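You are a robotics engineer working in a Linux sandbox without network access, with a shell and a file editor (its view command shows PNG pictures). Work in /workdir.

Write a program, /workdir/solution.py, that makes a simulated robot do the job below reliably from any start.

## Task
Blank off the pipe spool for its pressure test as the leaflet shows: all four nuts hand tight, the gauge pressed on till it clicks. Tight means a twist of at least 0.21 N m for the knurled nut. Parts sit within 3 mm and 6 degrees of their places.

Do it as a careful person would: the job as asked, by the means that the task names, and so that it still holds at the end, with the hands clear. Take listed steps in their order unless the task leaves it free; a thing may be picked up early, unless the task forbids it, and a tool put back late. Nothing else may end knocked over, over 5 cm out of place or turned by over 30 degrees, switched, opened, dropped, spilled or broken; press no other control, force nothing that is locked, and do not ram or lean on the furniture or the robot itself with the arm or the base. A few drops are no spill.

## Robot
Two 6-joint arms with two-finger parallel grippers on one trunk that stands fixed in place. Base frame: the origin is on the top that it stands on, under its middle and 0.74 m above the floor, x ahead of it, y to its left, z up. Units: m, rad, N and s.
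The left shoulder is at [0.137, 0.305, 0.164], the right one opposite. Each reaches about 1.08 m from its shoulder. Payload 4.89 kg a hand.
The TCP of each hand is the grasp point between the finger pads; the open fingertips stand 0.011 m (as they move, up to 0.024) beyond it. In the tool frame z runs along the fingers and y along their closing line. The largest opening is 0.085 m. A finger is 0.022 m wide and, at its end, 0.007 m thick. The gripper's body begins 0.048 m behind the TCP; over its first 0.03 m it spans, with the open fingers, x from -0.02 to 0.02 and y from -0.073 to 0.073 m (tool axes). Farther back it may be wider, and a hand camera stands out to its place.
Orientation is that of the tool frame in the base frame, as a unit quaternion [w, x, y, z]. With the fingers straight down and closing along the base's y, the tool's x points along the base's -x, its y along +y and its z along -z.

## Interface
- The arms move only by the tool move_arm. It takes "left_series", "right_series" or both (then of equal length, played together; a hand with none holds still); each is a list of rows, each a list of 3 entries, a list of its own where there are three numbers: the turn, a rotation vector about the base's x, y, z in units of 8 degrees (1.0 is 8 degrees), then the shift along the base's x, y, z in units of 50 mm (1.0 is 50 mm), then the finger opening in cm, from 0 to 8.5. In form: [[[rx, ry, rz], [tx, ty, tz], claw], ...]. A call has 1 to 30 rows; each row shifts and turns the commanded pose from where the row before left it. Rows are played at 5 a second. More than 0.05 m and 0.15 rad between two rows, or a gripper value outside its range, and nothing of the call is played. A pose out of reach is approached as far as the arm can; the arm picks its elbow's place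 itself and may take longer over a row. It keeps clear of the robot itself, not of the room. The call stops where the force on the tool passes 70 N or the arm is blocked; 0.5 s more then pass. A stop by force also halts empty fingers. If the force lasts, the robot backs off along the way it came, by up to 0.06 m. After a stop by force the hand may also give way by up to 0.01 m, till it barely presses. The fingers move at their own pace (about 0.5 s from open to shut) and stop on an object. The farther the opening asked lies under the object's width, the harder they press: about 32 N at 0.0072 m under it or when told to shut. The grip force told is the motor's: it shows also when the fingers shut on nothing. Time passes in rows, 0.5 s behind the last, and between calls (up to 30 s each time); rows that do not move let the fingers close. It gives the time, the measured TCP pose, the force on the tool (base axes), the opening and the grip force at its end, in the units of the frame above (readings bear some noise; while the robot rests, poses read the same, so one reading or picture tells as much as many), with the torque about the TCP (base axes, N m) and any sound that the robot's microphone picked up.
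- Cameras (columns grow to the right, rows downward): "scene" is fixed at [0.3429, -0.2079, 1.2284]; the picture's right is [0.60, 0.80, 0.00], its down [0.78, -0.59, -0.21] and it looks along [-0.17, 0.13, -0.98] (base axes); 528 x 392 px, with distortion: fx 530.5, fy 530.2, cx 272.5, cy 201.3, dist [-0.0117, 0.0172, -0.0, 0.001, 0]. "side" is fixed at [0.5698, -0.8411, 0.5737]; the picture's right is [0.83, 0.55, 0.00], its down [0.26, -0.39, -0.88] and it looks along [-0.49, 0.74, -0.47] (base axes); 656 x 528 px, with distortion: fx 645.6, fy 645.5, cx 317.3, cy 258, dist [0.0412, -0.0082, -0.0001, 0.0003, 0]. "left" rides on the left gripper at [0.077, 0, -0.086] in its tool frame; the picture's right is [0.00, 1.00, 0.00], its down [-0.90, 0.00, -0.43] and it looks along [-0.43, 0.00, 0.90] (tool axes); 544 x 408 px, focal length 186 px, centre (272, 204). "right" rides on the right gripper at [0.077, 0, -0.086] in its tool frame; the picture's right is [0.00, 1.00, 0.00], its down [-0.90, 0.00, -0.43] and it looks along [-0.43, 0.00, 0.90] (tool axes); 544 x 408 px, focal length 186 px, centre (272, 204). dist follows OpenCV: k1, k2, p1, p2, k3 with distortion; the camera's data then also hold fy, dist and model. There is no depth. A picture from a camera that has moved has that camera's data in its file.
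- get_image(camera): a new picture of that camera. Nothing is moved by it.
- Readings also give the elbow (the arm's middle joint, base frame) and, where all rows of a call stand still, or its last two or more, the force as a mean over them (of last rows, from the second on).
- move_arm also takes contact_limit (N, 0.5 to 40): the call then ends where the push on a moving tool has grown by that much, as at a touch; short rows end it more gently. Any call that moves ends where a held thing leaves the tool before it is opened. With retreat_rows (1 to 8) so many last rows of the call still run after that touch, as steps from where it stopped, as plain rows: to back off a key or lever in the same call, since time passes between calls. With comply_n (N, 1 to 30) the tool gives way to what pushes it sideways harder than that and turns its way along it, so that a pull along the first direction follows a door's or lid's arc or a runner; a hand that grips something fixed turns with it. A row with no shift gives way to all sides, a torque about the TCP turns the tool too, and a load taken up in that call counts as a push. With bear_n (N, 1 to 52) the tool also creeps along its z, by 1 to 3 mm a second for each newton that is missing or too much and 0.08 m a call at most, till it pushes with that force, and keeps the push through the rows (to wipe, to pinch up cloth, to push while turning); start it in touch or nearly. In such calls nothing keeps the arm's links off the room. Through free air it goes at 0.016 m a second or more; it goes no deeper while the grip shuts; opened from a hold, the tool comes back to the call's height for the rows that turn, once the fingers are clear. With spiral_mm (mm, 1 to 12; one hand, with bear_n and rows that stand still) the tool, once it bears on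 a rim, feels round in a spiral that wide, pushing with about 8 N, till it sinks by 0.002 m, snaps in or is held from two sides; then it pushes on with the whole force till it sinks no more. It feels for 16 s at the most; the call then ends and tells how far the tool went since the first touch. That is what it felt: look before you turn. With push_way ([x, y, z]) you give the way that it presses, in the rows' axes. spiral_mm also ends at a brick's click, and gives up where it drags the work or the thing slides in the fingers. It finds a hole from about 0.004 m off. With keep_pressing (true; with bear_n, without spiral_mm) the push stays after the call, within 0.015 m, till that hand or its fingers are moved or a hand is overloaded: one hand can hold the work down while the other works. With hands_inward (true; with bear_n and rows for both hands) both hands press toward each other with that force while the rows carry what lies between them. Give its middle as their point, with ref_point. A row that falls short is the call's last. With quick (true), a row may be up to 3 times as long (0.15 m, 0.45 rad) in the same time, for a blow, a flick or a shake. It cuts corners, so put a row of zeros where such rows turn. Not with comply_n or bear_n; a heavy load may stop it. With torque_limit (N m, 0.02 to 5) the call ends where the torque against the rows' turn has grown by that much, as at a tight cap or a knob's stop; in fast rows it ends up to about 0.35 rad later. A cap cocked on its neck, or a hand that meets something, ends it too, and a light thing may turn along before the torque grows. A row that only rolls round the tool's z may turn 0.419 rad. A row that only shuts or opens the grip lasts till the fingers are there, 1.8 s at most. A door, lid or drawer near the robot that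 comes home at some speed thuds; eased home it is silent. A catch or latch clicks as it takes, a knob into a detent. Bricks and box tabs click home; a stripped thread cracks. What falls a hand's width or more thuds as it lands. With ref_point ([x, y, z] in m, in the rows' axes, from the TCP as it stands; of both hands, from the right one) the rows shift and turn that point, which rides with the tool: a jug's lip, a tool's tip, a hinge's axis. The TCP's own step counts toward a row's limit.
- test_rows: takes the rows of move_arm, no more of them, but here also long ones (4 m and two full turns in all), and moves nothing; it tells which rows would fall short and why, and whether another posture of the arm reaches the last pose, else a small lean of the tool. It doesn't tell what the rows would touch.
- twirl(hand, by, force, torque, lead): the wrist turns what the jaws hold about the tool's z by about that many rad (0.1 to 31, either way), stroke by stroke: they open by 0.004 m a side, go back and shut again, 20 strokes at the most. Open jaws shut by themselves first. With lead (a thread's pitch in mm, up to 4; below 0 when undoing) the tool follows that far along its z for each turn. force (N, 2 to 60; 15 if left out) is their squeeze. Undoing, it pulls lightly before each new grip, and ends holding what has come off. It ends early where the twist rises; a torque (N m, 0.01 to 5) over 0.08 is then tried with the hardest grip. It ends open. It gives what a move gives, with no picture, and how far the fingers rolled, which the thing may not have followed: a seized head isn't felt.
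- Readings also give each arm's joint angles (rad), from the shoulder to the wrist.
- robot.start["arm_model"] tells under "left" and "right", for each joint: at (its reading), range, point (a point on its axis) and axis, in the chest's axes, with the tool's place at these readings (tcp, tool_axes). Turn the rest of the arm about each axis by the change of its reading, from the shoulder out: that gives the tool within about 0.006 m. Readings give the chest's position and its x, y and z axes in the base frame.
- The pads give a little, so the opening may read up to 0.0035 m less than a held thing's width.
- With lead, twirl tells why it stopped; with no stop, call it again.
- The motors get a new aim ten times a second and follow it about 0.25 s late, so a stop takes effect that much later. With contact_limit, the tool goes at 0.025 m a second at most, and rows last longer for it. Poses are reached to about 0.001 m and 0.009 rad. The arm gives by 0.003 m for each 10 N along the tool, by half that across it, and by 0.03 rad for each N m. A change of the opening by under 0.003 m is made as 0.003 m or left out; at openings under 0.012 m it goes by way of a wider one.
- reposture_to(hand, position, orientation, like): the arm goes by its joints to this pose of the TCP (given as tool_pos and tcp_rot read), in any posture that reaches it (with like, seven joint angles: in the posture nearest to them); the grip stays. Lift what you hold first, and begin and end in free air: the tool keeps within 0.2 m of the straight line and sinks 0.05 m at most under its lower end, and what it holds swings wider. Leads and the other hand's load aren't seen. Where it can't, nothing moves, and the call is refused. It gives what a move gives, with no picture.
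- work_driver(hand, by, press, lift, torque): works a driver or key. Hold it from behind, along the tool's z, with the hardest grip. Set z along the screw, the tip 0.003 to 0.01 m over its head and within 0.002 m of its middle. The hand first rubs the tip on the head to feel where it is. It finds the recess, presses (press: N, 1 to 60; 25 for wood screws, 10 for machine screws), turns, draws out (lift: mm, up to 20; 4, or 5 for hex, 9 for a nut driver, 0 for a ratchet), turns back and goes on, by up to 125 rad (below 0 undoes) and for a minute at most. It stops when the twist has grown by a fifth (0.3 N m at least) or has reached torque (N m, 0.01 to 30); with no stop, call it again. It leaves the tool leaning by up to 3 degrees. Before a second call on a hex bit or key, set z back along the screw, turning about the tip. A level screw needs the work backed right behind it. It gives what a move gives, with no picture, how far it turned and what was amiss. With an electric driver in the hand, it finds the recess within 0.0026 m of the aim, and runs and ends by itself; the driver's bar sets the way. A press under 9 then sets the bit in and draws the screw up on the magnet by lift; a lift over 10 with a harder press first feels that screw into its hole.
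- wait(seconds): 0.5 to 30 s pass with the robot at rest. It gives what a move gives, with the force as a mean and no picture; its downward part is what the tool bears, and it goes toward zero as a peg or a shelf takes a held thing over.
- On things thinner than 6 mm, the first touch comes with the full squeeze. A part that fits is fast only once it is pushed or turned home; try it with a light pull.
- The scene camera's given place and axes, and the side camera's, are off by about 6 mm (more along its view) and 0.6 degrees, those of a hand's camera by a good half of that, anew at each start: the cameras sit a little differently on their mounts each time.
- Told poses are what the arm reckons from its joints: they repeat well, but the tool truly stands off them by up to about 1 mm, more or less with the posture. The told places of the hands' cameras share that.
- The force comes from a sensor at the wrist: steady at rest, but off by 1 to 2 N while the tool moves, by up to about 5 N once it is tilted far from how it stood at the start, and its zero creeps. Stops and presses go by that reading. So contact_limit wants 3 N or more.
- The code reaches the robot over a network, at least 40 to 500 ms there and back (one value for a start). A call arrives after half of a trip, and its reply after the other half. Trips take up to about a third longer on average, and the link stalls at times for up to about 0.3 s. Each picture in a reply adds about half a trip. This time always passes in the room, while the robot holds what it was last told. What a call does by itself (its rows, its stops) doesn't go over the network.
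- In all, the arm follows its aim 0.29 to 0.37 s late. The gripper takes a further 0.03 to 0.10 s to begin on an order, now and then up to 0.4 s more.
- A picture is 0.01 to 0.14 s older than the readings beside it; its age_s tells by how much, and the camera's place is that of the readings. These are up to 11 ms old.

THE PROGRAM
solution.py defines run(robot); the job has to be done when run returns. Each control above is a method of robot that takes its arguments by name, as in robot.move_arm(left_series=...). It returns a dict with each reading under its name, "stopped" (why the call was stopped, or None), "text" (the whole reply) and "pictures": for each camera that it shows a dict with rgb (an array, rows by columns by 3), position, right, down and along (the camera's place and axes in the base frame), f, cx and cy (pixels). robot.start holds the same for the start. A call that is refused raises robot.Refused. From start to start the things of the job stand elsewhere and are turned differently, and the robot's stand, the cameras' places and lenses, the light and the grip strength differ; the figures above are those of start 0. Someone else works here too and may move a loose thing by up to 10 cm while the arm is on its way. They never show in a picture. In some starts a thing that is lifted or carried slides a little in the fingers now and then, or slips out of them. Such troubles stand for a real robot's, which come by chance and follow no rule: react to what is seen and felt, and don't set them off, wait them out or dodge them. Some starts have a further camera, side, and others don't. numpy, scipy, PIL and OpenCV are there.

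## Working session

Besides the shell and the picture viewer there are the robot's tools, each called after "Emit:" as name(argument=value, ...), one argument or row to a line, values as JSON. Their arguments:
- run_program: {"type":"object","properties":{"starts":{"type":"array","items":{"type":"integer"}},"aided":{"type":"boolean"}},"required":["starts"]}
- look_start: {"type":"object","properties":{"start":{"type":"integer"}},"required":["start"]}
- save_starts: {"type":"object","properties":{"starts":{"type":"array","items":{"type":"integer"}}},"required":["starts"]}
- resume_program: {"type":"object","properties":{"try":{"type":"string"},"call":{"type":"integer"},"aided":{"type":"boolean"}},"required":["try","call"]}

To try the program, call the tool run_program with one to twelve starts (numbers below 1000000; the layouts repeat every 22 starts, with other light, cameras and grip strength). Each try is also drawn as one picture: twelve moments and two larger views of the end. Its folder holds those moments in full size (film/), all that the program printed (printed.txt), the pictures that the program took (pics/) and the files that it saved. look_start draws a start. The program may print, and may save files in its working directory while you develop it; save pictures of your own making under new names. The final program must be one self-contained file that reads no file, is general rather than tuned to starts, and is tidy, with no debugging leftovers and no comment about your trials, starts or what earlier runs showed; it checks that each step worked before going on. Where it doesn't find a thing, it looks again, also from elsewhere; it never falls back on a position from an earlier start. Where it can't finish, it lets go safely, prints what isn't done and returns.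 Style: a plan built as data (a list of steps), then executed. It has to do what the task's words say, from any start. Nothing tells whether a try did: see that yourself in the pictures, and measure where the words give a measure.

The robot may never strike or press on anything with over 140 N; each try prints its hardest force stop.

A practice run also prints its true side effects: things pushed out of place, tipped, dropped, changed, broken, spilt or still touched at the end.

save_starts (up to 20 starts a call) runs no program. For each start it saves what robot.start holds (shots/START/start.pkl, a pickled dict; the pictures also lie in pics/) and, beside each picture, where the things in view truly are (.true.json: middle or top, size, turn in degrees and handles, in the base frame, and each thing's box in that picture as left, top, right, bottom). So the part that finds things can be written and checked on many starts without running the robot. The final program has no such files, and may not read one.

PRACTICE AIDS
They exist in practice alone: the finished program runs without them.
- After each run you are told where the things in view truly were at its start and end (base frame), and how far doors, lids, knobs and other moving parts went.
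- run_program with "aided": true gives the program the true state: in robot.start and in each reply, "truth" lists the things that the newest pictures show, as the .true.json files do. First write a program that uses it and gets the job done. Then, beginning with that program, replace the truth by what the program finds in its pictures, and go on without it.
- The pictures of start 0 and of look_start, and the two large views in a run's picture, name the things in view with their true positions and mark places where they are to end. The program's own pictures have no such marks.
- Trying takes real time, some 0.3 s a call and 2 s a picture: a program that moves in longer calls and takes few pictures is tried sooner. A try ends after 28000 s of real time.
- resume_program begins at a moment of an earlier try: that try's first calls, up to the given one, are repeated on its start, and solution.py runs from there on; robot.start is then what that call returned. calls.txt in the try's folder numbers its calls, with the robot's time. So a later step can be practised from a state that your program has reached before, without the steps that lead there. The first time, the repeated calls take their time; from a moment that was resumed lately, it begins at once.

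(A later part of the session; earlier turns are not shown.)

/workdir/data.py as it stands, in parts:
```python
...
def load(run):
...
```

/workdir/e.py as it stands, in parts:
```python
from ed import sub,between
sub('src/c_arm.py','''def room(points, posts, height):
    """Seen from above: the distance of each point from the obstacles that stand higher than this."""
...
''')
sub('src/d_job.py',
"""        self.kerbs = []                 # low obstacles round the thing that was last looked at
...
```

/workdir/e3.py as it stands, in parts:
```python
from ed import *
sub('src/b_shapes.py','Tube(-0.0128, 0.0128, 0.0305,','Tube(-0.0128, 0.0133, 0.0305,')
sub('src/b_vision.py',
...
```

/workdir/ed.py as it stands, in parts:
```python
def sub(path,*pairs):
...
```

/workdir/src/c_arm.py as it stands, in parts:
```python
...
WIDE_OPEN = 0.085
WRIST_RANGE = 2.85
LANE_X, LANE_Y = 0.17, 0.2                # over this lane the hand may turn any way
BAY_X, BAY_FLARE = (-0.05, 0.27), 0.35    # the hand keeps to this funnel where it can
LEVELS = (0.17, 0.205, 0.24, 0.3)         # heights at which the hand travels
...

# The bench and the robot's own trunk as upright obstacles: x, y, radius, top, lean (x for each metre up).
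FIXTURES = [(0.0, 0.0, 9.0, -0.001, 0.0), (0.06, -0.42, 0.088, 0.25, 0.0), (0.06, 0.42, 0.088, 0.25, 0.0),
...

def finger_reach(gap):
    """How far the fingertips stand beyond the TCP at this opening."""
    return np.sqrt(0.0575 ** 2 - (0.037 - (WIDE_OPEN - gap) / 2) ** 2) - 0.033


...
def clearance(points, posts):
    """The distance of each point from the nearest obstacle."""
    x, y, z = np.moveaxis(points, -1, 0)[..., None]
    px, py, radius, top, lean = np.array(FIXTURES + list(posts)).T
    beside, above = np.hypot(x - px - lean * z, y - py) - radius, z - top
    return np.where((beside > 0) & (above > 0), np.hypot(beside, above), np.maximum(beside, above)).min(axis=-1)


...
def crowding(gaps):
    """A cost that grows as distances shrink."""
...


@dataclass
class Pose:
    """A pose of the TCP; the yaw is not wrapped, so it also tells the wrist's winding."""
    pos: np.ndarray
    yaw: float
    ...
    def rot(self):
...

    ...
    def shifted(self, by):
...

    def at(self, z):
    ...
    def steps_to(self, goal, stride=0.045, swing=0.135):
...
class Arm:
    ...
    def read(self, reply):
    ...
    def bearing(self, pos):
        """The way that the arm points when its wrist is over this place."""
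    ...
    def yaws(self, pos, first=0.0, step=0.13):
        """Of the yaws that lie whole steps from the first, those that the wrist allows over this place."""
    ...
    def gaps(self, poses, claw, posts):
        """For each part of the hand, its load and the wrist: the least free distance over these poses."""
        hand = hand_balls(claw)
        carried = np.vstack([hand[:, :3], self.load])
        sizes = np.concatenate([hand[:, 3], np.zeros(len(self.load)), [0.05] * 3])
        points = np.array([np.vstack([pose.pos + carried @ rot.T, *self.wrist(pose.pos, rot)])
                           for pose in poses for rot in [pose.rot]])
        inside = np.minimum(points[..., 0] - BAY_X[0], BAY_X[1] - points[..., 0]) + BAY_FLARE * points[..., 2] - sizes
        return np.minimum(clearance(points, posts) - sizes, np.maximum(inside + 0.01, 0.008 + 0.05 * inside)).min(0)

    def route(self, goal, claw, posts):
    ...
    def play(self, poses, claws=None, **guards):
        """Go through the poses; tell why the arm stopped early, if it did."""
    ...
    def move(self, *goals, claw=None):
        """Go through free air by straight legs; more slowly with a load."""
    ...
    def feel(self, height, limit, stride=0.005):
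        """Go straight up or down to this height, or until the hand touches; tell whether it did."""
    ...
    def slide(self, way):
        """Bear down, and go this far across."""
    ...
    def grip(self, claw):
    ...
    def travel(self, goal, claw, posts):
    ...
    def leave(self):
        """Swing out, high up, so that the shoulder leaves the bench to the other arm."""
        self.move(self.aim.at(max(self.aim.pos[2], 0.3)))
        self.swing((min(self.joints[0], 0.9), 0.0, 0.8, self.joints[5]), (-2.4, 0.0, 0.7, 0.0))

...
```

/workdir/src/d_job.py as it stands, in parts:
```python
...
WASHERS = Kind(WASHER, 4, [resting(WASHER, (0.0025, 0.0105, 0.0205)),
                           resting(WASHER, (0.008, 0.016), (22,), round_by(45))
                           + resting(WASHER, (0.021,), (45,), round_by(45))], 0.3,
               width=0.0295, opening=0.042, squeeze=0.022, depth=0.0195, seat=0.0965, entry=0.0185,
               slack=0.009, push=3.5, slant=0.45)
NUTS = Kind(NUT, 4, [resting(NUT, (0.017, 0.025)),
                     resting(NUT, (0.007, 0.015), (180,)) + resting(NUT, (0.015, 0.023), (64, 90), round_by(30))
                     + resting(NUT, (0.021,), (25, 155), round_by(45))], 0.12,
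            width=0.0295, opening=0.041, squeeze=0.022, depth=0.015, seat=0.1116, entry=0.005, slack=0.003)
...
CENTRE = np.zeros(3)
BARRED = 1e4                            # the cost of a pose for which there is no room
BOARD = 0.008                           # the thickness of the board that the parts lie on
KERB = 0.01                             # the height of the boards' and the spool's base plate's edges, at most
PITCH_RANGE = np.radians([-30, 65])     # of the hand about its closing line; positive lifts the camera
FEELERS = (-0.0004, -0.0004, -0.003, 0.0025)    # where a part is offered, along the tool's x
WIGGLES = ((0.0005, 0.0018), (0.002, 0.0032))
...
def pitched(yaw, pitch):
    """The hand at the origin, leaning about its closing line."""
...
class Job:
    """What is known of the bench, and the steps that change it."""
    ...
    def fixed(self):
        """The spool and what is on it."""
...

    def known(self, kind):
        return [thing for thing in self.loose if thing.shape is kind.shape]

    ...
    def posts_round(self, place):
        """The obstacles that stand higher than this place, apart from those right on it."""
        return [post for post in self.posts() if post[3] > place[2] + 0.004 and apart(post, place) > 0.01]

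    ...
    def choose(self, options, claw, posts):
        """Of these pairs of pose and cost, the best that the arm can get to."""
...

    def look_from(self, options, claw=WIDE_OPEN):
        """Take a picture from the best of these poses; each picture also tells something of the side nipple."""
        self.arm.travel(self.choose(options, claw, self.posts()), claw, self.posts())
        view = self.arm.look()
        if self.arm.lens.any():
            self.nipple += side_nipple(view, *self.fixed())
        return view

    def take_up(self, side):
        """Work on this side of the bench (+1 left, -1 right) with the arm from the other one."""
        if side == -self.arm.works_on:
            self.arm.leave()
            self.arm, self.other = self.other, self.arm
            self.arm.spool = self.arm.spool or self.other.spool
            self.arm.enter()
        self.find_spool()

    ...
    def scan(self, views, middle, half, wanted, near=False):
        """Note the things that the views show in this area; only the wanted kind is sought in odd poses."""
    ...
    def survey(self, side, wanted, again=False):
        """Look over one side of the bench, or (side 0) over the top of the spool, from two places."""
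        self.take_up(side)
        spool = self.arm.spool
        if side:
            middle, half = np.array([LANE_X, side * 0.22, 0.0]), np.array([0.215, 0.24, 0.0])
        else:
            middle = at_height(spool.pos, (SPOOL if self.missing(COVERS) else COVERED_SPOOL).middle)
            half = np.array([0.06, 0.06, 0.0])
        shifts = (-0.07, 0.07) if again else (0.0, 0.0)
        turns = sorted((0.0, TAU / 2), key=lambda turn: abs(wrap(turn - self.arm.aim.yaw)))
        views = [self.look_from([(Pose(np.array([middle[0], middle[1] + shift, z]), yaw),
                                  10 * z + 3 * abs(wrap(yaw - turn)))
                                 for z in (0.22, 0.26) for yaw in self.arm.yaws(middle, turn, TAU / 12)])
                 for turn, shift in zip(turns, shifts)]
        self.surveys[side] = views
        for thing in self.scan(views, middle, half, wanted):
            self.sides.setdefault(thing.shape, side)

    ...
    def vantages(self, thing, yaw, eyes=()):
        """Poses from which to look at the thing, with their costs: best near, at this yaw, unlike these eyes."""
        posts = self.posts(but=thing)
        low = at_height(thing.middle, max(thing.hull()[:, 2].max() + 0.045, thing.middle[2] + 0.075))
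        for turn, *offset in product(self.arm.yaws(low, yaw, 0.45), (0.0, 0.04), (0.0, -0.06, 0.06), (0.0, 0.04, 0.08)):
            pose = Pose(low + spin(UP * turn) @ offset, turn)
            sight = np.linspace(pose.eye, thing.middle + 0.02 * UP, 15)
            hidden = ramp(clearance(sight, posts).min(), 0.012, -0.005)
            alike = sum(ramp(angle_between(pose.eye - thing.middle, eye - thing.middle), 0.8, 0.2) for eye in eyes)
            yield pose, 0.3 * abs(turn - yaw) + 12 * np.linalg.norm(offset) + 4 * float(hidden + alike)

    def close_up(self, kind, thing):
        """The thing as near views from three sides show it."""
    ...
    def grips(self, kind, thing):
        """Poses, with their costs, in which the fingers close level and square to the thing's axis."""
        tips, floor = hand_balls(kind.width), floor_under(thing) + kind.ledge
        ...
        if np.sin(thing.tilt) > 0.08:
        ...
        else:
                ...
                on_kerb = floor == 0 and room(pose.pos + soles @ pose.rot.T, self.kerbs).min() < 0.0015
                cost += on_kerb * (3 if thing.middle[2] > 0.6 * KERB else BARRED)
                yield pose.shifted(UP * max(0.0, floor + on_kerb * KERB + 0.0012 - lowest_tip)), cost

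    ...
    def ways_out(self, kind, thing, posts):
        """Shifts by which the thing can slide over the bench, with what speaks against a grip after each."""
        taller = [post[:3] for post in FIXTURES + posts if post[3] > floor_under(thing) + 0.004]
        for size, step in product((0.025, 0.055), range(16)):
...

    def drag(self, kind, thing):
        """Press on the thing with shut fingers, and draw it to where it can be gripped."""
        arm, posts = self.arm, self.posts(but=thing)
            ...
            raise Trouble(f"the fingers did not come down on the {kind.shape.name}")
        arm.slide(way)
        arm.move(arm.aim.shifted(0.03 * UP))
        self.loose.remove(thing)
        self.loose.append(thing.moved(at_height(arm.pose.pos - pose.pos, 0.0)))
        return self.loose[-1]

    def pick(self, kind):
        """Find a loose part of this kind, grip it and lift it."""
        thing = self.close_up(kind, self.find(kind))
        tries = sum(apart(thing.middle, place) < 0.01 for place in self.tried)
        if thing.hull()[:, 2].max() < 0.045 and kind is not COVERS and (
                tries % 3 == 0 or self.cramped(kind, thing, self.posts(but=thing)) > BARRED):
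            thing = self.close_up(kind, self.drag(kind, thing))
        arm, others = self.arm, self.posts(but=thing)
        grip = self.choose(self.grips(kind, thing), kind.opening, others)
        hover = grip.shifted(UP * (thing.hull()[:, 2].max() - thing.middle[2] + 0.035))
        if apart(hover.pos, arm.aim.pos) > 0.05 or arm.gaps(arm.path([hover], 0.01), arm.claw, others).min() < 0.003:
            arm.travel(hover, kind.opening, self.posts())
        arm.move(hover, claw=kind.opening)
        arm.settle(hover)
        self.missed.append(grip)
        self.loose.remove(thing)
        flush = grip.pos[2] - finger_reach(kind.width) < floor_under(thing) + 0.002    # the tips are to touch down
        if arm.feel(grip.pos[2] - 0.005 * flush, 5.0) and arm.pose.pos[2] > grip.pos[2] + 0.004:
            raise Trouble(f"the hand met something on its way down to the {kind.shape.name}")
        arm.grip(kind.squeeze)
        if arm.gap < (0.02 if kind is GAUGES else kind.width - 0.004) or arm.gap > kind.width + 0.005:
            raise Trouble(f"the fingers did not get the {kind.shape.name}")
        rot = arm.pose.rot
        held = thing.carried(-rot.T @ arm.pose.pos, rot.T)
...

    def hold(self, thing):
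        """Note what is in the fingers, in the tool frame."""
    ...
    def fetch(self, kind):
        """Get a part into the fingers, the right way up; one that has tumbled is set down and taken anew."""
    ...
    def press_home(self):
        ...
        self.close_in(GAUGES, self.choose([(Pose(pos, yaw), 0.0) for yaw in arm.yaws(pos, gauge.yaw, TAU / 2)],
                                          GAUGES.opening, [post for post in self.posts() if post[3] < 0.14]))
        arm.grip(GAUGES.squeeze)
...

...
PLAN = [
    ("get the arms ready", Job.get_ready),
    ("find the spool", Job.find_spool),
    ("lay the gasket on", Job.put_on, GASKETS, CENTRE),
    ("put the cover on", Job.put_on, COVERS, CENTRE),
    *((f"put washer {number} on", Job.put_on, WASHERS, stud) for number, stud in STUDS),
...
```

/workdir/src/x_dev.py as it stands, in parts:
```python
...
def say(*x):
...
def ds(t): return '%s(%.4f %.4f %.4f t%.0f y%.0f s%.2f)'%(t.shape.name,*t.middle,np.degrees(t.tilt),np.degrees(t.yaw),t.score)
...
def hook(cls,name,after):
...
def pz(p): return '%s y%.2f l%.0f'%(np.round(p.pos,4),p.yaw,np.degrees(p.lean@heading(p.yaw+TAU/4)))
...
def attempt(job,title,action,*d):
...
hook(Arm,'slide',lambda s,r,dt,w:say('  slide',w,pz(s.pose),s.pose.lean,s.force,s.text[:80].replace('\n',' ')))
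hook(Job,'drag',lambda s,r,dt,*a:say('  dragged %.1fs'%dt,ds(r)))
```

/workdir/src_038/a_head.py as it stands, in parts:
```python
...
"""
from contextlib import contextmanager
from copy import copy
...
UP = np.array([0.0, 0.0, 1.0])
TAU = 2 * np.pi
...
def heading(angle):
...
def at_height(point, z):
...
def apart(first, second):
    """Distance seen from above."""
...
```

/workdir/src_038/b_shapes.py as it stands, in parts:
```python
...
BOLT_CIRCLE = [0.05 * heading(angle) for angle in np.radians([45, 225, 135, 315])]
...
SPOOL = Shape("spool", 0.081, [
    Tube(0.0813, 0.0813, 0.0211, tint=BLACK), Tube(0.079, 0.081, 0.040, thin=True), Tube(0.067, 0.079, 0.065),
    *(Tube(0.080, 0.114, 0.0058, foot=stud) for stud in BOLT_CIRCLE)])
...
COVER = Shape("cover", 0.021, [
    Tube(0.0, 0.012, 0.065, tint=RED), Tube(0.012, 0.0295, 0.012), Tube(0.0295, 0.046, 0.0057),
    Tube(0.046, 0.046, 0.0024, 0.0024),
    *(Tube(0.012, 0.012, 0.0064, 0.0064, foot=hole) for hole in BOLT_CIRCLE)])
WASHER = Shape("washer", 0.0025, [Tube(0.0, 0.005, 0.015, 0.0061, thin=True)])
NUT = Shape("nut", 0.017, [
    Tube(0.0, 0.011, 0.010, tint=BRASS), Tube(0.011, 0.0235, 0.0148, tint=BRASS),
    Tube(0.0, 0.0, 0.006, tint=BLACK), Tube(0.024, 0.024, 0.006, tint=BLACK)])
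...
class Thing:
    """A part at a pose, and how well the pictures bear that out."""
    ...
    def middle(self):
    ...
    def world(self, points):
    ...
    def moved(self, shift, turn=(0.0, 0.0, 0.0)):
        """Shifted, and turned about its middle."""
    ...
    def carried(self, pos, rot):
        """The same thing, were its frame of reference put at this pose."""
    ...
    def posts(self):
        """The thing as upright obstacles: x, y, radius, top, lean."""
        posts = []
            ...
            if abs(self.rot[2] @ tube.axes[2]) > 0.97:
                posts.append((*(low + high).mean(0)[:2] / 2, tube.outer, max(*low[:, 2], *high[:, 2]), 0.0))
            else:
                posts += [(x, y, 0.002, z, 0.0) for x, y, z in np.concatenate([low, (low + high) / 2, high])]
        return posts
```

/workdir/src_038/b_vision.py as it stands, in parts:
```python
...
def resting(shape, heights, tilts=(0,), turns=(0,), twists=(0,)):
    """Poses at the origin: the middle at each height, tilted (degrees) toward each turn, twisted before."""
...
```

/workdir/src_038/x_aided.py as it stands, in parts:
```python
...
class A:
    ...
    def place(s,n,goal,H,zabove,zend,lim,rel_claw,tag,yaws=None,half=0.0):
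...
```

```bash
cd /workdir && cp -r src src_046 && cat ed.py && cat > e1.py <<'E'
from ed import *
sub('src/a_head.py','from contextlib import','from collections import namedtuple\nfrom contextlib import')
sub('src/b_shapes.py','''

@dataclass
class Tube:''','''
# An upright obstacle; lean is its shift along x for each metre up.
Post = namedtuple("Post", "x y radius top lean bottom", defaults=(0.0, -1.0))


@dataclass
class Tube:''',
'''"""The thing as upright obstacles: x, y, radius, top, lean."""''','''"""The thing as upright obstacles."""''',
'''posts.append((*(low + high).mean(0)[:2] / 2, tube.outer, max(*low[:, 2], *high[:, 2]), 0.0))''','''posts.append(Post(*(low + high).mean(0)[:2] / 2, tube.outer, max(*low[:, 2], *high[:, 2])))''',
'''[(x, y, 0.002, z, 0.0) for''','''[Post(x, y, 0.002, z) for''')
s=open('src/c_arm.py').read()
a=s.index("# The bench and the robot's own trunk"); b=s.index("def finger_reach")
s=s[:a]+'''# The bench, the arms' bases and the robot's trunk.
FIXTURES = [Post(0.0, 0.0, 9.0, -0.001), Post(0.06, -0.42, 0.088, 0.25), Post(0.06, 0.42, 0.088, 0.25),
            Post(0.019, 0.0, 0.022, 0.75, lean=-0.194), Post(0.0, 0.0, 0.05, 0.06), Post(0.0, 0.0, 0.032, 0.097),
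            Post(0.047, 0.0, 0.026, 0.097), Post(0.063, -0.0165, 0.01, 0.097), Post(0.063, 0.0165, 0.01, 0.097),
            Post(-0.07, 0.0, 0.035, 0.11)]


'''+s[b:]
open('src/c_arm.py','w').write(s)
sub('src/c_arm.py','''    px, py, radius, top, lean = np.array(FIXTURES + list(posts)).T
    beside, above = np.hypot(x - px - lean * z, y - py) - radius, z - top
''','''    px, py, radius, top, lean, bottom = np.array(FIXTURES + list(posts)).T
    beside, above = np.hypot(x - px - lean * z, y - py) - radius, np.maximum(z - top, bottom - z)
''',
'''WRIST_RANGE = 2.85
''','''WRIST_RANGE = 2.85
LEAST_REACH = 0.24                        # with the wrist nearer to its base, the elbow swings out to the wall
''',
'''        return np.minimum(clearance(points, posts) - sizes, np.maximum(inside + 0.01, 0.008 + 0.05 * inside)).min(0)
''','''        gaps = np.minimum(clearance(points, posts) - sizes, np.maximum(inside + 0.01, 0.008 + 0.05 * inside)).min(0)
        return np.append(gaps, min(apart(wrist, self.pivots[0]) for wrist in points[:, -3]) - LEAST_REACH)
''',
'''        self.move(self.aim.at(max(self.aim.pos[2], 0.3)))
        self.swing''','''        self.swing''')
sub('src/d_job.py','''KERB = 0.01                             # the height of the boards' and the spool's base plate's edges, at most
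''','''KERB = 0.01                             # the height of the boards' and the spool's base plate's edges, at most
EAVES = 0.066                           # the height of the underside of the spool's flange
''',
'''    def known(self, kind):''','''    def hollow_posts(self, but):
        """The same obstacles, but with the room under the flange left open round the pipe and the side nipple."""
        spool = self.arm.spool
        nipple = spool.world(0.055 * heading(self.nipple.argmax() * TAU / 4))
        return [Post(*spool.pos[:2], 0.03, EAVES), Post(*nipple[:2], 0.016, 0.046, bottom=0.03),
                *(post._replace(bottom=EAVES) for thing in self.fixed() for post in thing.posts()),
                *(post for thing in self.loose if thing is not but for post in thing.posts())]

    def known(self, kind):''',
'if post[3] > place[2] + 0.004','if post.top > place[2] + 0.004',
'if post[3] > floor_under','if post.top > floor_under',
'if post[3] < 0.14','if post.top < 0.14',
'''    def look_from(self, options, claw=WIDE_OPEN):
        """Take a picture from the best of these poses; each picture also tells something of the side nipple."""
        self.arm.travel(self.choose(options, claw, self.posts()), claw, self.posts())
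''','''    def go_to(self, options, claw=WIDE_OPEN):
        self.arm.travel(self.choose(options, claw, self.posts()), claw, self.posts())

    def look_from(self, options, claw=WIDE_OPEN):
        """Take a picture from the best of these poses; each picture also tells something of the side nipple."""
        self.go_to(options, claw)
''',
'''        if side == -self.arm.works_on:
            self.arm.leave()''','''        if side == -self.arm.works_on:
            gate = np.array([LANE_X, 0.0, LEVELS[-1]])
            self.go_to([(Pose(gate, yaw), 0.0) for yaw in self.arm.yaws(gate)])
            self.arm.leave()''',
'''        posts = self.posts(but=thing)
        low = at_height''','''        posts = self.hollow_posts(but=thing)
        low = at_height''',
'(3 if thing.middle[2] > 0.6 * KERB else BARRED)','(3 if thing.middle[2] > KERB else BARRED)',
'''        arm.slide(way)
        arm.move(arm.aim.shifted(0.03 * UP))
        self.loose.remove(thing)
        self.loose.append(thing.moved(at_height(arm.pose.pos - pose.pos, 0.0)))
        return self.loose[-1]
''','''        arm.slide(way)
        arm.move(arm.aim.shifted(0.03 * UP))
        return at_height(arm.pose.pos - pose.pos, 0.0)

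    def fish_out(self, kind, thing):
        """Reach under the flange with the hand leaning far out, pinch the thing and bring it into the open."""
        arm, posts, hollow = self.arm, self.posts(but=thing), self.hollow_posts(but=thing)
        claw, options = kind.opening + 0.004, []
        pad, corner = (np.array([x, 0.0, finger_reach(claw) - back]) for x, back in ((-0.006, 0.005), (-0.011, 0.0)))
        for yaw, pitch, size in product(arm.yaws(thing.middle, 0.0, 0.2), np.radians((40, 50, 60)), (0.045, 0.07)):
            pose, way = pitched(yaw, pitch), size * heading(yaw)
            pose.pos = thing.middle - pose.rot @ pad
            pose.pos[2] = max(pose.pos[2], KERB + 0.003 - pose.rot[2] @ corner)
            gaps = arm.gaps(pose.shifted(way).steps_to(pose, 0.01), claw, hollow)
            cramped = min(self.cramped(kind, thing.moved(way), posts), 20.0) if gaps.min() > 0 else BARRED
            options.append((pose.shifted(way), crowding(gaps) + cramped, way))
        pose = self.choose([option[:2] for option in options], claw, posts)
        way = next(way for one, _, way in options if one is pose)
        arm.travel(pose.shifted(0.01 * UP), claw, self.posts())
        arm.feel(pose.pos[2], 4.0)
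        arm.play(arm.aim.steps_to(arm.aim.shifted(-way), 0.005), contact_limit=6.0)
        arm.feel(pose.pos[2] - 0.004, 4.0)
        arm.grip(0.015)
        arm.move(arm.aim.shifted(0.003 * UP), pose.at(arm.aim.pos[2] + 0.003))
        arm.feel(pose.pos[2] - 0.02, 4.0)
        arm.grip(claw)
        arm.move(arm.aim.shifted(0.04 * UP))
        return way
''',
'''            thing = self.close_up(kind, self.drag(kind, thing))
''','''            shift = self.fish_out if apart(thing.middle, self.arm.spool.pos) < 0.075 else self.drag
            thing.pos = thing.pos + shift(kind, thing)
            thing = self.close_up(kind, thing)
''',
'''        """Press on the thing with shut fingers, and draw it to where it can be gripped."""''','''        """Press on the thing with shut fingers, and draw it to where it can be gripped; tell how far."""''',
'''            middle, half = np.array([LANE_X, side * 0.22, 0.0]), np.array([0.215, 0.24, 0.0])
''','''            middle, half = np.array([LANE_X, side * 0.22, 0.0]), np.array([0.215, 0.24, 0.0])
            beyond = np.array([0.0, max(0.0, -side * spool.pos[1]) / 2, 0.0])       # up to the spool's middle
''',
'''            half = np.array([0.06, 0.06, 0.0])
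''','''            half, beyond = np.array([0.06, 0.06, 0.0]), CENTRE
''',
'self.scan(views, middle, half, wanted):','self.scan(views, middle - side * beyond, half + beyond, wanted):')
sub('src/x_dev.py',"hook(Job,'drag',lambda s,r,dt,*a:say('  dragged %.1fs'%dt,ds(r)))","hook(Job,'drag',lambda s,r,dt,*a:say('  dragged %.1fs'%dt,r))\nhook(Job,'fish_out',lambda s,r,dt,*a:say('  fished %.1fs'%dt,r))")
E
python e1.py && grep -n "\[3\]\|post\[" src/[a-d]_*.py; cat src/x_inj.py; cat mk.sh
```

```text
def sub(path,*pairs):
    s=open(path).read()
    for a,b in zip(pairs[::2],pairs[1::2]):
        assert s.count(a)==1,(s.count(a),a)
        s=s.replace(a,b)
    open(path,'w').write(s)
def between(path,a,b,new):
    s=open(path).read(); i=s.index(a); j=s.index(b,i) if b else len(s)
    open(path,'w').write(s[:i]+new+s[j:])
src/b_vision.py:165:    weights = np.concatenate([match[3] for match in matches])
src/d_job.py:386:        taller = [post[:3] for post in FIXTURES + posts if post.top > floor_under(thing) + 0.004]

RNG=np.random.default_rng()
DROP={'gasket':0.5,'cover':0.3,'washer':0.15,'nut':0.25,'gauge':0.4}
DONE={}
_lift=Arm.lift; _seat=Job.seat; _pick=Job.pick
def fall(a):
    c=a.claw; a.play([a.aim.shifted(UP*0.004)]*2,[min(0.085,a.gap+0.012)]*2); a.play([a.aim]*3); a.grip(c); say('  INJECTED DROP at',pz(a.pose))
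    raise Trouble('injected drop')
def pick(s,kind):
    n=kind.shape.name; go=RNG.random()<DROP[n] and sum(DONE.values())<2 and not DONE.get(n)
    when=RNG.random()
    def lift(a,posts,rise):
        if go and when<0.4:
            a.move(a.aim.shifted(UP*RNG.uniform(0.02,0.09))); DONE[n]=1; fall(a)
        _lift(a,posts,rise)
        if go:
            to=at_height(a.spool.pos,a.aim.pos[2]); f=RNG.uniform(0,0.6)
            a.travel(replace(a.aim,pos=a.aim.pos+f*(to-a.aim.pos)),a.claw,posts); DONE[n]=1; fall(a)
    Arm.lift=lift
    _pick(s,kind)
Job.pick=pick
_run_down=Job.run_down
PLAN[:]=[p for p in PLAN if not p[0].startswith(('tighten','run nut'))]
#!/bin/sh
cd /workdir/src && cat a_head.py b_shapes.py b_vision.py c_arm.py d_job.py "$@" > ../solution.py && python -c "import ast;ast.parse(open('../solution.py').read())" && wc -l ../solution.py
```

```bash
cd /workdir && cat > src/x_under.py <<'E'

RNG=np.random.default_rng()
def plant(job,kind):
    job.fetch(kind); arm=job.arm; sp=arm.spool.pos; opts=[]
    r0=RNG.uniform(0.05,0.068); hollow=job.hollow_posts(None)
    for yaw,pitch,db in product(arm.yaws(sp,0,0.15),np.radians((45,60)),(-0.5,0,0.5)):
        pose=pitched(yaw,pitch); there=job.held.carried(CENTRE,pose.rot)
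        pose.pos=at_height(sp+r0*heading(yaw+db)-there.middle,0.0145-there.foot); way=0.06*heading(yaw)
        if arm.gaps(pose.shifted(way).steps_to(pose,0.01),kind.opening,hollow).min()>0.0005: opts.append((pose.shifted(way),RNG.uniform(0,200),way))
    pose=job.choose([o[:2] for o in opts],kind.opening,job.posts()); way=next(w for o,_,w in opts if o is pose)
    arm.travel(pose,arm.claw,job.posts()); arm.play(arm.aim.steps_to(pose.shifted(-way),0.01),contact_limit=6.0)
    job.hold(None); arm.grip(kind.opening); arm.play([arm.aim]*3); say('  PLANTED',kind.shape.name,r0,pz(arm.pose))
    arm.move(arm.aim.shifted(0.004*UP),pose.shifted(0.004*UP)); arm.move(arm.aim.at(0.17))
def run(robot):
    job=Job(robot)
    steps=PLAN[:4]+[x for i in range(3) for x in (('plant',plant,WASHERS),PLAN[4+i],('plant',plant,NUTS),PLAN[8+2*i])]
    WASHERS.count=NUTS.count=4
    for step in steps:
        if step[0]=='plant':
            job.retrying=False
            if not attempt(job,*step): attempt(job,'get clear',Job.recover)
            continue
        for tries in range(4):
            job.retrying=tries>0
            if attempt(job,*step): break
            attempt(job,'get clear',Job.recover)
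        else:
            print('FAILED',step[0]); break
    attempt(job,'stand clear',Job.stand_clear)
_find=Job.find
def find(s,kind):
    t=_find(s,kind); say('  find',ds(t)); return t
Job.find=find
_print=print
def print(*a): _print(a[0][:110],*a[1:])
E
./mk.sh x_dev.py x_under.py && cat > t_fish.py <<'E'
from lab import *
st=pickle.load(open('shots/0/start.pkl','rb'))
class R:
    start=st
    def test_rows(s,**k): return {'text':''}
for sp in ((.1,-.08),(.15,-.08),(.15,.08)):
  for kind,th in ((WASHERS,resting(WASHER,(0.013,))[0]),(NUTS,resting(NUT,(0.025,),(90,))[0])):
    for r0 in (0.05,0.06,0.072):
      out=[];t0=time.time()
      for b in range(0,360,45):
        ok=''
        for side in ('left','right'):
            job=Job(R()); 
            if job.arm.side!=side: job.arm,job.other=job.other,job.arm
            job.arm.spool=Thing(SPOOL,np.array([*sp,0.])); job.nipple[2]=1
            job.fitted=[Thing(COVER,UP*0.084)]+[Thing(NUT,at_height(b_,0.1015)) for b_ in BOLT_CIRCLE[:3]]
            job.arm.aim=Pose(np.array([.17,0,.2]),job.arm.bearing(np.array([.17,0])))
            t=th.moved(np.array([*sp,0])+r0*heading(np.radians(b))); job.loose=[t]
            job.cramped=lambda *a:0
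            def tr(p,*a): raise KeyError(p)
            job.arm.travel=tr
            try: job.fish_out(kind,t)
            except KeyError as e: ok+=side[0]
            except Trouble: pass
        out.append('%d:%s'%(b,ok or '-'))
      print(sp,kind.shape.name,r0,*out,'%.1fs'%(time.time()-t0))
E
python t_fish.py
```

```text
1775 ../solution.py
(0.1, -0.08) washer 0.05 0:lr 45:lr 90:- 135:- 180:- 225:- 270:l 315:lr 3.3s
(0.1, -0.08) washer 0.06 0:lr 45:lr 90:lr 135:- 180:lr 225:l 270:lr 315:lr 3.4s
(0.1, -0.08) washer 0.072 0:lr 45:lr 90:lr 135:- 180:- 225:lr 270:lr 315:lr 3.5s
(0.1, -0.08) nut 0.05 0:lr 45:lr 90:- 135:- 180:- 225:- 270:- 315:lr 3.3s
(0.1, -0.08) nut 0.06 0:lr 45:lr 90:- 135:- 180:r 225:l 270:l 315:lr 3.6s
(0.1, -0.08) nut 0.072 0:lr 45:lr 90:lr 135:- 180:- 225:lr 270:lr 315:lr 3.6s
(0.15, -0.08) washer 0.05 0:lr 45:lr 90:lr 135:- 180:lr 225:- 270:l 315:lr 3.3s
(0.15, -0.08) washer 0.06 0:lr 45:lr 90:lr 135:- 180:lr 225:- 270:lr 315:lr 3.5s
(0.15, -0.08) washer 0.072 0:lr 45:lr 90:lr 135:- 180:- 225:lr 270:lr 315:lr 3.4s
(0.15, -0.08) nut 0.05 0:lr 45:lr 90:lr 135:- 180:- 225:- 270:l 315:lr 3.5s
(0.15, -0.08) nut 0.06 0:lr 45:lr 90:lr 135:- 180:lr 225:- 270:l 315:lr 3.7s
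(0.15, -0.08) nut 0.072 0:lr 45:lr 90:lr 135:- 180:- 225:lr 270:lr 315:lr 3.6s
(0.15, 0.08) washer 0.05 0:lr 45:lr 90:r 135:- 180:lr 225:- 270:lr 315:lr 3.3s
(0.15, 0.08) washer 0.06 0:lr 45:lr 90:lr 135:- 180:lr 225:- 270:lr 315:lr 3.5s
(0.15, 0.08) washer 0.072 0:lr 45:lr 90:lr 135:lr 180:- 225:- 270:lr 315:lr 3.4s
(0.15, 0.08) nut 0.05 0:lr 45:lr 90:r 135:- 180:- 225:- 270:lr 315:lr 3.4s
(0.15, 0.08) nut 0.06 0:lr 45:lr 90:r 135:- 180:lr 225:- 270:lr 315:lr 3.6s
(0.15, 0.08) nut 0.072 0:lr 45:lr 90:lr 135:lr 180:- 225:- 270:lr 315:lr 3.6s
```

Emit:
run_program(
  starts=[0,1,2,3,5,7,8,12],
  aided=true,
)

```text
start 0: the program ran to its end; ended at 3454 s after 1490 calls; force stops 0; side effects: none; picture: runs/047_start0/film.png
truly, at the start (base frame, m): fibre gasket middle [0.035, -0.29, 0.018], turned 90.0 degrees; test cover middle [0.206, -0.312, 0.023], turned 111.0 degrees; thick washer middle [0.177, 0.087, 0.021], turned 90.0 degrees; thick washer middle [0.177, 0.149, 0.021], turned 90.0 degrees; thick washer middle [0.177, 0.211, 0.021], turned 90.0 degrees; thick washer middle [0.177, 0.273, 0.021], turned 90.0 degrees; knurled nut middle [0.124, 0.093, 0.02], turned 81.0 degrees; knurled nut middle [0.102, 0.162, 0.02], turned 101.0 degrees; knurled nut middle [0.061, 0.232, 0.02], turned 86.0 degrees; knurled nut middle [0.124, 0.217, 0.02], turned 63.0 degrees; pressure gauge middle [0.051, 0.15, 0.059], turned 90.0 degrees
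truly, at the end (base frame, m): fibre gasket middle [0.1, -0.079, 0.083], turned 80.0 degrees; test cover middle [0.1, -0.081, 0.107], turned 180.0 degrees; thick washer middle [0.136, -0.045, 0.099], turned 115.0 degrees; thick washer middle [0.065, -0.115, 0.099], turned 63.0 degrees; thick washer middle [0.115, -0.039, 0.013], turned 79.0 degrees; thick washer middle [0.065, -0.045, 0.099], turned 23.0 degrees; knurled nut middle [0.219, -0.235, 0.014], turned -6.0 degrees; knurled nut middle [0.135, -0.045, 0.123], turned 127.0 degrees; knurled nut middle [0.065, -0.115, 0.123], turned 90.0 degrees; knurled nut middle [0.178, -0.018, 0.017], turned 121.0 degrees; pressure gauge middle [0.051, 0.15, 0.059], turned 90.0 degrees
lay the gasket on: the left arm was held up: stopped in row 6 (left hand): the held thing left the tool; the c
put nut 1 on: the left arm was held up: stopped in row 18 (left hand): the held thing left the tool; the comma
put nut 2 on: the hand met something on its way down to the nut
put washer 3 on: the washer is not where it was
put nut 3 on: there is no room for the hand
put nut 3 on: the nut is not where it was
put nut 3 on: the nut is not where it was
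put nut 3 on: the nut is not where it was
FAILED put nut 3 on

start 1: the program ran to its end; ended at 2653 s after 1161 calls; force stops 0; side effects: none; picture: runs/047_start1/film.png
truly, at the start (base frame, m): fibre gasket middle [0.215, 0.29, 0.018], turned -90.0 degrees; test cover middle [0.044, 0.244, 0.023], turned -63.0 degrees; thick washer middle [0.073, -0.087, 0.021], turned -90.0 degrees; thick washer middle [0.073, -0.148, 0.021], turned -92.0 degrees; thick washer middle [0.073, -0.211, 0.021], turned -90.0 degrees; thick washer middle [0.073, -0.273, 0.021], turned -90.0 degrees; knurled nut middle [0.139, -0.092, 0.02], turned -90.0 degrees; knurled nut middle [0.148, -0.141, 0.02], turned -101.0 degrees; knurled nut middle [0.135, -0.211, 0.02], turned -69.0 degrees; knurled nut middle [0.137, -0.267, 0.02], turned -100.0 degrees; pressure gauge middle [0.199, -0.15, 0.059], turned -90.0 degrees; leaflet middle [0.424, -0.036, 0.133], turned -101.0 degrees
truly, at the end (base frame, m): fibre gasket middle [0.149, 0.08, 0.083], turned -90.0 degrees; test cover middle [0.15, 0.08, 0.107], turned -90.0 degrees; thick washer middle [0.185, 0.115, 0.099], turned 169.0 degrees; thick washer middle [0.114, 0.045, 0.099], turned -102.0 degrees; thick washer middle [0.098, 0.097, 0.013], turned 117.0 degrees; thick washer middle [0.114, 0.115, 0.099], turned -7.0 degrees; knurled nut middle [0.104, 0.14, 0.025], turned -117.0 degrees; knurled nut middle [0.185, 0.115, 0.123], turned 131.0 degrees; knurled nut middle [0.115, 0.045, 0.123], turned 168.0 degrees; knurled nut middle [0.115, 0.115, 0.123], turned -146.0 degrees; pressure gauge middle [0.199, -0.15, 0.059], turned -90.0 degrees; leaflet middle [0.466, -0.045, 0.133], turned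 -98.0 degrees
put washer 2 on: the washer is not where it was
put nut 2 on: there is no room for the hand
put nut 2 on: the right arm was held up: it fell short
get clear: the right arm was held up: it fell short
put washer 3 on: the left arm was held up: stopped in row 3 (left hand): the arm was blocked (arm near the rob

start 2: the program ran to its end; ended at 2288 s after 1224 calls; force stops 0; side effects: none; picture: runs/047_start2/film.png
truly, at the start (base frame, m): fibre gasket middle [0.089, -0.286, 0.018], turned 90.0 degrees; test cover middle [0.255, -0.262, 0.023], turned 118.0 degrees; thick washer middle [0.227, 0.087, 0.021], turned 90.0 degrees; thick washer middle [0.227, 0.149, 0.021], turned 90.0 degrees; thick washer middle [0.186, 0.218, 0.011], turned 111.0 degrees; thick washer middle [0.227, 0.273, 0.021], turned 90.0 degrees; knurled nut middle [0.147, 0.102, 0.02], turned 89.0 degrees; knurled nut middle [0.161, 0.165, 0.02], turned 90.0 degrees; knurled nut middle [0.127, 0.223, 0.02], turned 89.0 degrees; knurled nut middle [0.15, 0.271, 0.02], turned 86.0 degrees; pressure gauge middle [0.101, 0.15, 0.059], turned 90.0 degrees
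truly, at the end (base frame, m): fibre gasket middle [0.15, -0.079, 0.083], turned 90.0 degrees; test cover middle [0.15, -0.079, 0.107], turned 91.0 degrees; thick washer middle [0.185, -0.044, 0.099], turned -29.0 degrees; thick washer middle [0.114, -0.115, 0.099], turned 132.0 degrees; thick washer middle [0.188, -0.088, 0.013], turned 104.0 degrees; thick washer middle [0.114, -0.044, 0.099], turned 46.0 degrees; knurled nut middle [0.185, -0.045, 0.123], turned -17.0 degrees; knurled nut middle [0.115, -0.045, 0.123], turned 29.0 degrees; knurled nut middle [0.115, -0.115, 0.123], turned -84.0 degrees; knurled nut middle [0.179, -0.177, 0.015], turned 89.0 degrees; pressure gauge middle [0.101, 0.15, 0.059], turned 90.0 degrees; leaflet middle [-0.192, -0.017, 0.133], turned 83.0 degrees
put nut 3 on: the nut is not where it was
put nut 3 on: the hand met something on its way down to the nut
put nut 3 on: the nut is not where it was

start 3: the program ran to its end; ended at 1788 s after 971 calls; force stops 0; side effects: none; picture: runs/047_start3/film.png
truly, at the start (base frame, m): fibre gasket middle [0.085, -0.29, 0.018], turned 90.0 degrees; test cover middle [0.281, -0.211, 0.023], turned 83.0 degrees; thick washer middle [0.227, 0.087, 0.021], turned 90.0 degrees; thick washer middle [0.205, 0.152, 0.016], turned 90.0 degrees; thick washer middle [0.227, 0.211, 0.021], turned 90.0 degrees; thick washer middle [0.2, 0.27, 0.011], turned 97.0 degrees; knurled nut middle [0.154, 0.095, 0.02], turned 101.0 degrees; knurled nut middle [0.151, 0.163, 0.02], turned 95.0 degrees; knurled nut middle [0.113, 0.255, 0.02], turned 72.0 degrees; knurled nut middle [0.164, 0.221, 0.02], turned 95.0 degrees; pressure gauge middle [0.101, 0.15, 0.059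], turned 90.0 degrees
truly, at the end (base frame, m): fibre gasket middle [0.15, -0.079, 0.083], turned 90.0 degrees; test cover middle [0.15, -0.079, 0.107], turned 90.0 degrees; thick washer middle [0.186, -0.044, 0.099], turned 130.0 degrees; thick washer middle [0.115, -0.115, 0.099], turned 125.0 degrees; thick washer middle [0.191, -0.038, 0.013], turned 74.0 degrees; thick washer middle [0.115, -0.044, 0.099], turned -134.0 degrees; knurled nut middle [0.115, -0.045, 0.123], turned -54.0 degrees; knurled nut middle [0.185, -0.045, 0.123], turned 117.0 degrees; knurled nut middle [0.115, -0.115, 0.123], turned 64.0 degrees; knurled nut middle [0.187, 0.036, 0.015], turned 158.0 degrees; pressure gauge middle [0.101, 0.15, 0.059], turned 90.0 degrees; leaflet middle [-0.194, -0.141, 0.133], turned 79.0 degrees
put nut 1 on: the hand met something on its way down to the nut
put nut 2 on: the hand met something on its way down to the nut
put nut 2 on: the hand met something on its way down to the nut
plant: the nut is not where it was

start 5: the program ran to its end; ended at 2222 s after 1092 calls; force stops 0; side effects: none; picture: runs/047_start5/film.png
truly, at the start (base frame, m): fibre gasket middle [0.219, 0.296, 0.018], turned -91.0 degrees; test cover middle [0.024, 0.289, 0.023], turned -95.0 degrees; thick washer middle [0.073, -0.087, 0.021], turned -90.0 degrees; thick washer middle [0.073, -0.149, 0.021], turned -90.0 degrees; thick washer middle [0.073, -0.211, 0.021], turned -90.0 degrees; knurled nut middle [0.132, -0.094, 0.02], turned -88.0 degrees; knurled nut middle [0.153, -0.161, 0.02], turned -85.0 degrees; knurled nut middle [0.147, -0.223, 0.02], turned -78.0 degrees; knurled nut middle [0.133, -0.273, 0.02], turned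 -90.0 degrees; pressure gauge middle [0.199, -0.15, 0.059], turned -90.0 degrees; leaflet middle [0.419, 0.118, 0.133], turned -87.0 degrees
truly, at the end (base frame, m): fibre gasket middle [0.149, 0.079, 0.083], turned -89.0 degrees; test cover middle [0.15, 0.081, 0.107], turned -90.0 degrees; thick washer middle [0.185, 0.116, 0.099], turned 85.0 degrees; thick washer middle [0.114, 0.115, 0.099], turned 102.0 degrees; thick washer middle [0.114, 0.045, 0.099], turned 84.0 degrees; knurled nut middle [0.185, 0.115, 0.123], turned -98.0 degrees; knurled nut middle [0.115, 0.045, 0.123], turned -54.0 degrees; knurled nut middle [0.115, 0.115, 0.123], turned 29.0 degrees; knurled nut middle [0.133, -0.273, 0.02], turned -90.0 degrees; pressure gauge middle [0.199, -0.15, 0.059], turned -90.0 degrees; leaflet middle [0.442, 0.124, 0.133], turned -92.0 degrees
put nut 1 on: the left arm was held up: stopped in row 3 (left hand): the arm was blocked (arm near the robot'
put washer 2 on: the washer is not where it was
plant: there is no room for the hand
plant: the fingers did not get the nut

start 7: the program ran to its end; ended at 1828 s after 898 calls; force stops 0; side effects: none; picture: runs/047_start7/film.png
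truly, at the start (base frame, m): fibre gasket middle [0.035, -0.297, 0.018], turned 93.0 degrees; test cover middle [0.205, -0.217, 0.023], turned 104.0 degrees; thick washer middle [0.177, 0.087, 0.021], turned 90.0 degrees; thick washer middle [0.177, 0.149, 0.021], turned 90.0 degrees; thick washer middle [0.152, 0.211, 0.011], turned 88.0 degrees; thick washer middle [0.177, 0.273, 0.021], turned 90.0 degrees; knurled nut middle [0.106, 0.103, 0.02], turned 91.0 degrees; knurled nut middle [0.127, 0.162, 0.02], turned 79.0 degrees; knurled nut middle [0.057, 0.228, 0.02], turned 90.0 degrees; knurled nut middle [0.129, 0.259, 0.02], turned 88.0 degrees; pressure gauge middle [0.051, 0.15, 0.059], turned 90.0 degrees
truly, at the end (base frame, m): fibre gasket middle [0.099, -0.081, 0.083], turned 99.0 degrees; test cover middle [0.1, -0.081, 0.107], turned 90.0 degrees; thick washer middle [0.136, -0.044, 0.099], turned 127.0 degrees; thick washer middle [0.143, 0.023, 0.003], turned -65.0 degrees; thick washer middle [0.065, -0.116, 0.099], turned 150.0 degrees; thick washer middle [0.138, -0.064, 0.013], turned 80.0 degrees; knurled nut middle [0.148, -0.12, 0.025], turned 53.0 degrees; knurled nut middle [0.135, -0.045, 0.123], turned 95.0 degrees; knurled nut middle [0.065, -0.115, 0.123], turned 91.0 degrees; knurled nut middle [0.129, 0.259, 0.02], turned 88.0 degrees; pressure gauge middle [0.051, 0.15, 0.059], turned 90.0 degrees; leaflet middle [-0.18, -0.051, 0.133], turned 92.0 degrees
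put washer 2 on: the washer is not where it was
put washer 2 on: the right arm was held up: stopped in row 10 (right hand): the held thing left the tool; the 
plant: the nut is not where it was
put washer 3 on: the washer is not where it was
put washer 3 on: the hand met something on its way down to the washer
put washer 3 on: the hand met something on its way down to the washer
put washer 3 on: the hand met something on its way down to the washer
FAILED put washer 3 on

start 8: the program ran to its end; ended at 2470 s after 1116 calls; force stops 0; side effects: none; picture: runs/047_start8/film.png
truly, at the start (base frame, m): fibre gasket middle [0.215, 0.29, 0.018], turned -90.0 degrees; test cover middle [0.018, 0.237, 0.023], turned -107.0 degrees; thick washer middle [0.073, -0.087, 0.021], turned -90.0 degrees; thick washer middle [0.122, -0.204, 0.011], turned -98.0 degrees; thick washer middle [0.073, -0.211, 0.021], turned -90.0 degrees; thick washer middle [0.073, -0.273, 0.021], turned -90.0 degrees; knurled nut middle [0.144, -0.089, 0.02], turned -94.0 degrees; knurled nut middle [0.152, -0.155, 0.02], turned -78.0 degrees; knurled nut middle [0.19, -0.235, 0.02], turned -106.0 degrees; knurled nut middle [0.123, -0.264, 0.02], turned -94.0 degrees; pressure gauge middle [0.199, -0.15, 0.059], turned -90.0 degrees; leaflet middle [0.451, 0.073, 0.133], turned -109.0 degrees
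truly, at the end (base frame, m): test cover middle [0.15, 0.08, 0.107], turned -90.0 degrees; thick washer middle [0.185, 0.115, 0.099], turned -161.0 degrees; thick washer middle [0.115, 0.045, 0.099], turned 90.0 degrees; thick washer middle [0.114, 0.115, 0.099], turned -55.0 degrees; thick washer middle [0.073, -0.273, 0.021], turned -90.0 degrees; knurled nut middle [0.164, 0.041, 0.025], turned 175.0 degrees; knurled nut middle [0.185, 0.115, 0.123], turned 157.0 degrees; knurled nut middle [0.115, 0.045, 0.123], turned 73.0 degrees; knurled nut middle [0.115, 0.115, 0.123], turned -110.0 degrees; pressure gauge middle [0.199, -0.15, 0.059], turned -90.0 degrees; leaflet middle [0.451, 0.073, 0.133], turned -109.0 degrees
put washer 1 on: the washer is not where it was
plant: the nut is not where it was
put nut 3 on: the nut is not where it was
put nut 3 on: the nut is not where it was

start 12: the program ran to its end; ended at 3130 s after 1223 calls; force stops 0; side effects: none; picture: runs/047_start12/film.png
truly, at the start (base frame, m): fibre gasket middle [0.22, 0.286, 0.018], turned -89.0 degrees; test cover middle [0.016, 0.265, 0.023], turned -125.0 degrees; thick washer middle [0.073, -0.087, 0.021], turned -90.0 degrees; thick washer middle [0.073, -0.149, 0.021], turned -90.0 degrees; thick washer middle [0.073, -0.211, 0.021], turned -90.0 degrees; thick washer middle [0.073, -0.273, 0.021], turned -90.0 degrees; knurled nut middle [0.12, -0.088, 0.02], turned -88.0 degrees; knurled nut middle [0.125, -0.145, 0.02], turned -104.0 degrees; knurled nut middle [0.152, -0.2, 0.02], turned -75.0 degrees; knurled nut middle [0.192, -0.256, 0.02], turned -83.0 degrees; pressure gauge middle [0.199, -0.15, 0.059], turned -90.0 degrees; leaflet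 middle [0.475, 0.161, 0.133], turned -106.0 degrees
truly, at the end (base frame, m): fibre gasket middle [0.15, 0.079, 0.083], turned -89.0 degrees; test cover middle [0.15, 0.081, 0.107], turned -90.0 degrees; thick washer middle [0.181, 0.052, 0.013], turned 108.0 degrees; thick washer middle [0.186, 0.116, 0.099], turned -89.0 degrees; thick washer middle [0.1, 0.098, 0.013], turned -156.0 degrees; thick washer middle [0.115, 0.045, 0.099], turned 29.0 degrees; knurled nut middle [0.201, 0.018, 0.025], turned -76.0 degrees; knurled nut middle [0.185, 0.115, 0.123], turned 157.0 degrees; knurled nut middle [0.139, -0.259, 0.023], turned -110.0 degrees; knurled nut middle [0.115, 0.045, 0.123], turned -32.0 degrees; pressure gauge middle [0.199, -0.15, 0.059], turned -90.0 degrees
put washer 1 on: the washer is not where it was
put nut 2 on: the left arm was held up: stopped in row 5 (left hand): the held thing left the tool; the comman
plant: there is no room for the hand
put washer 3 on: the washer is not where it was
put washer 3 on: the washer is not where it was
put washer 3 on: the washer is not where it was
put washer 3 on: the washer is not where it was
FAILED put washer 3 on
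```

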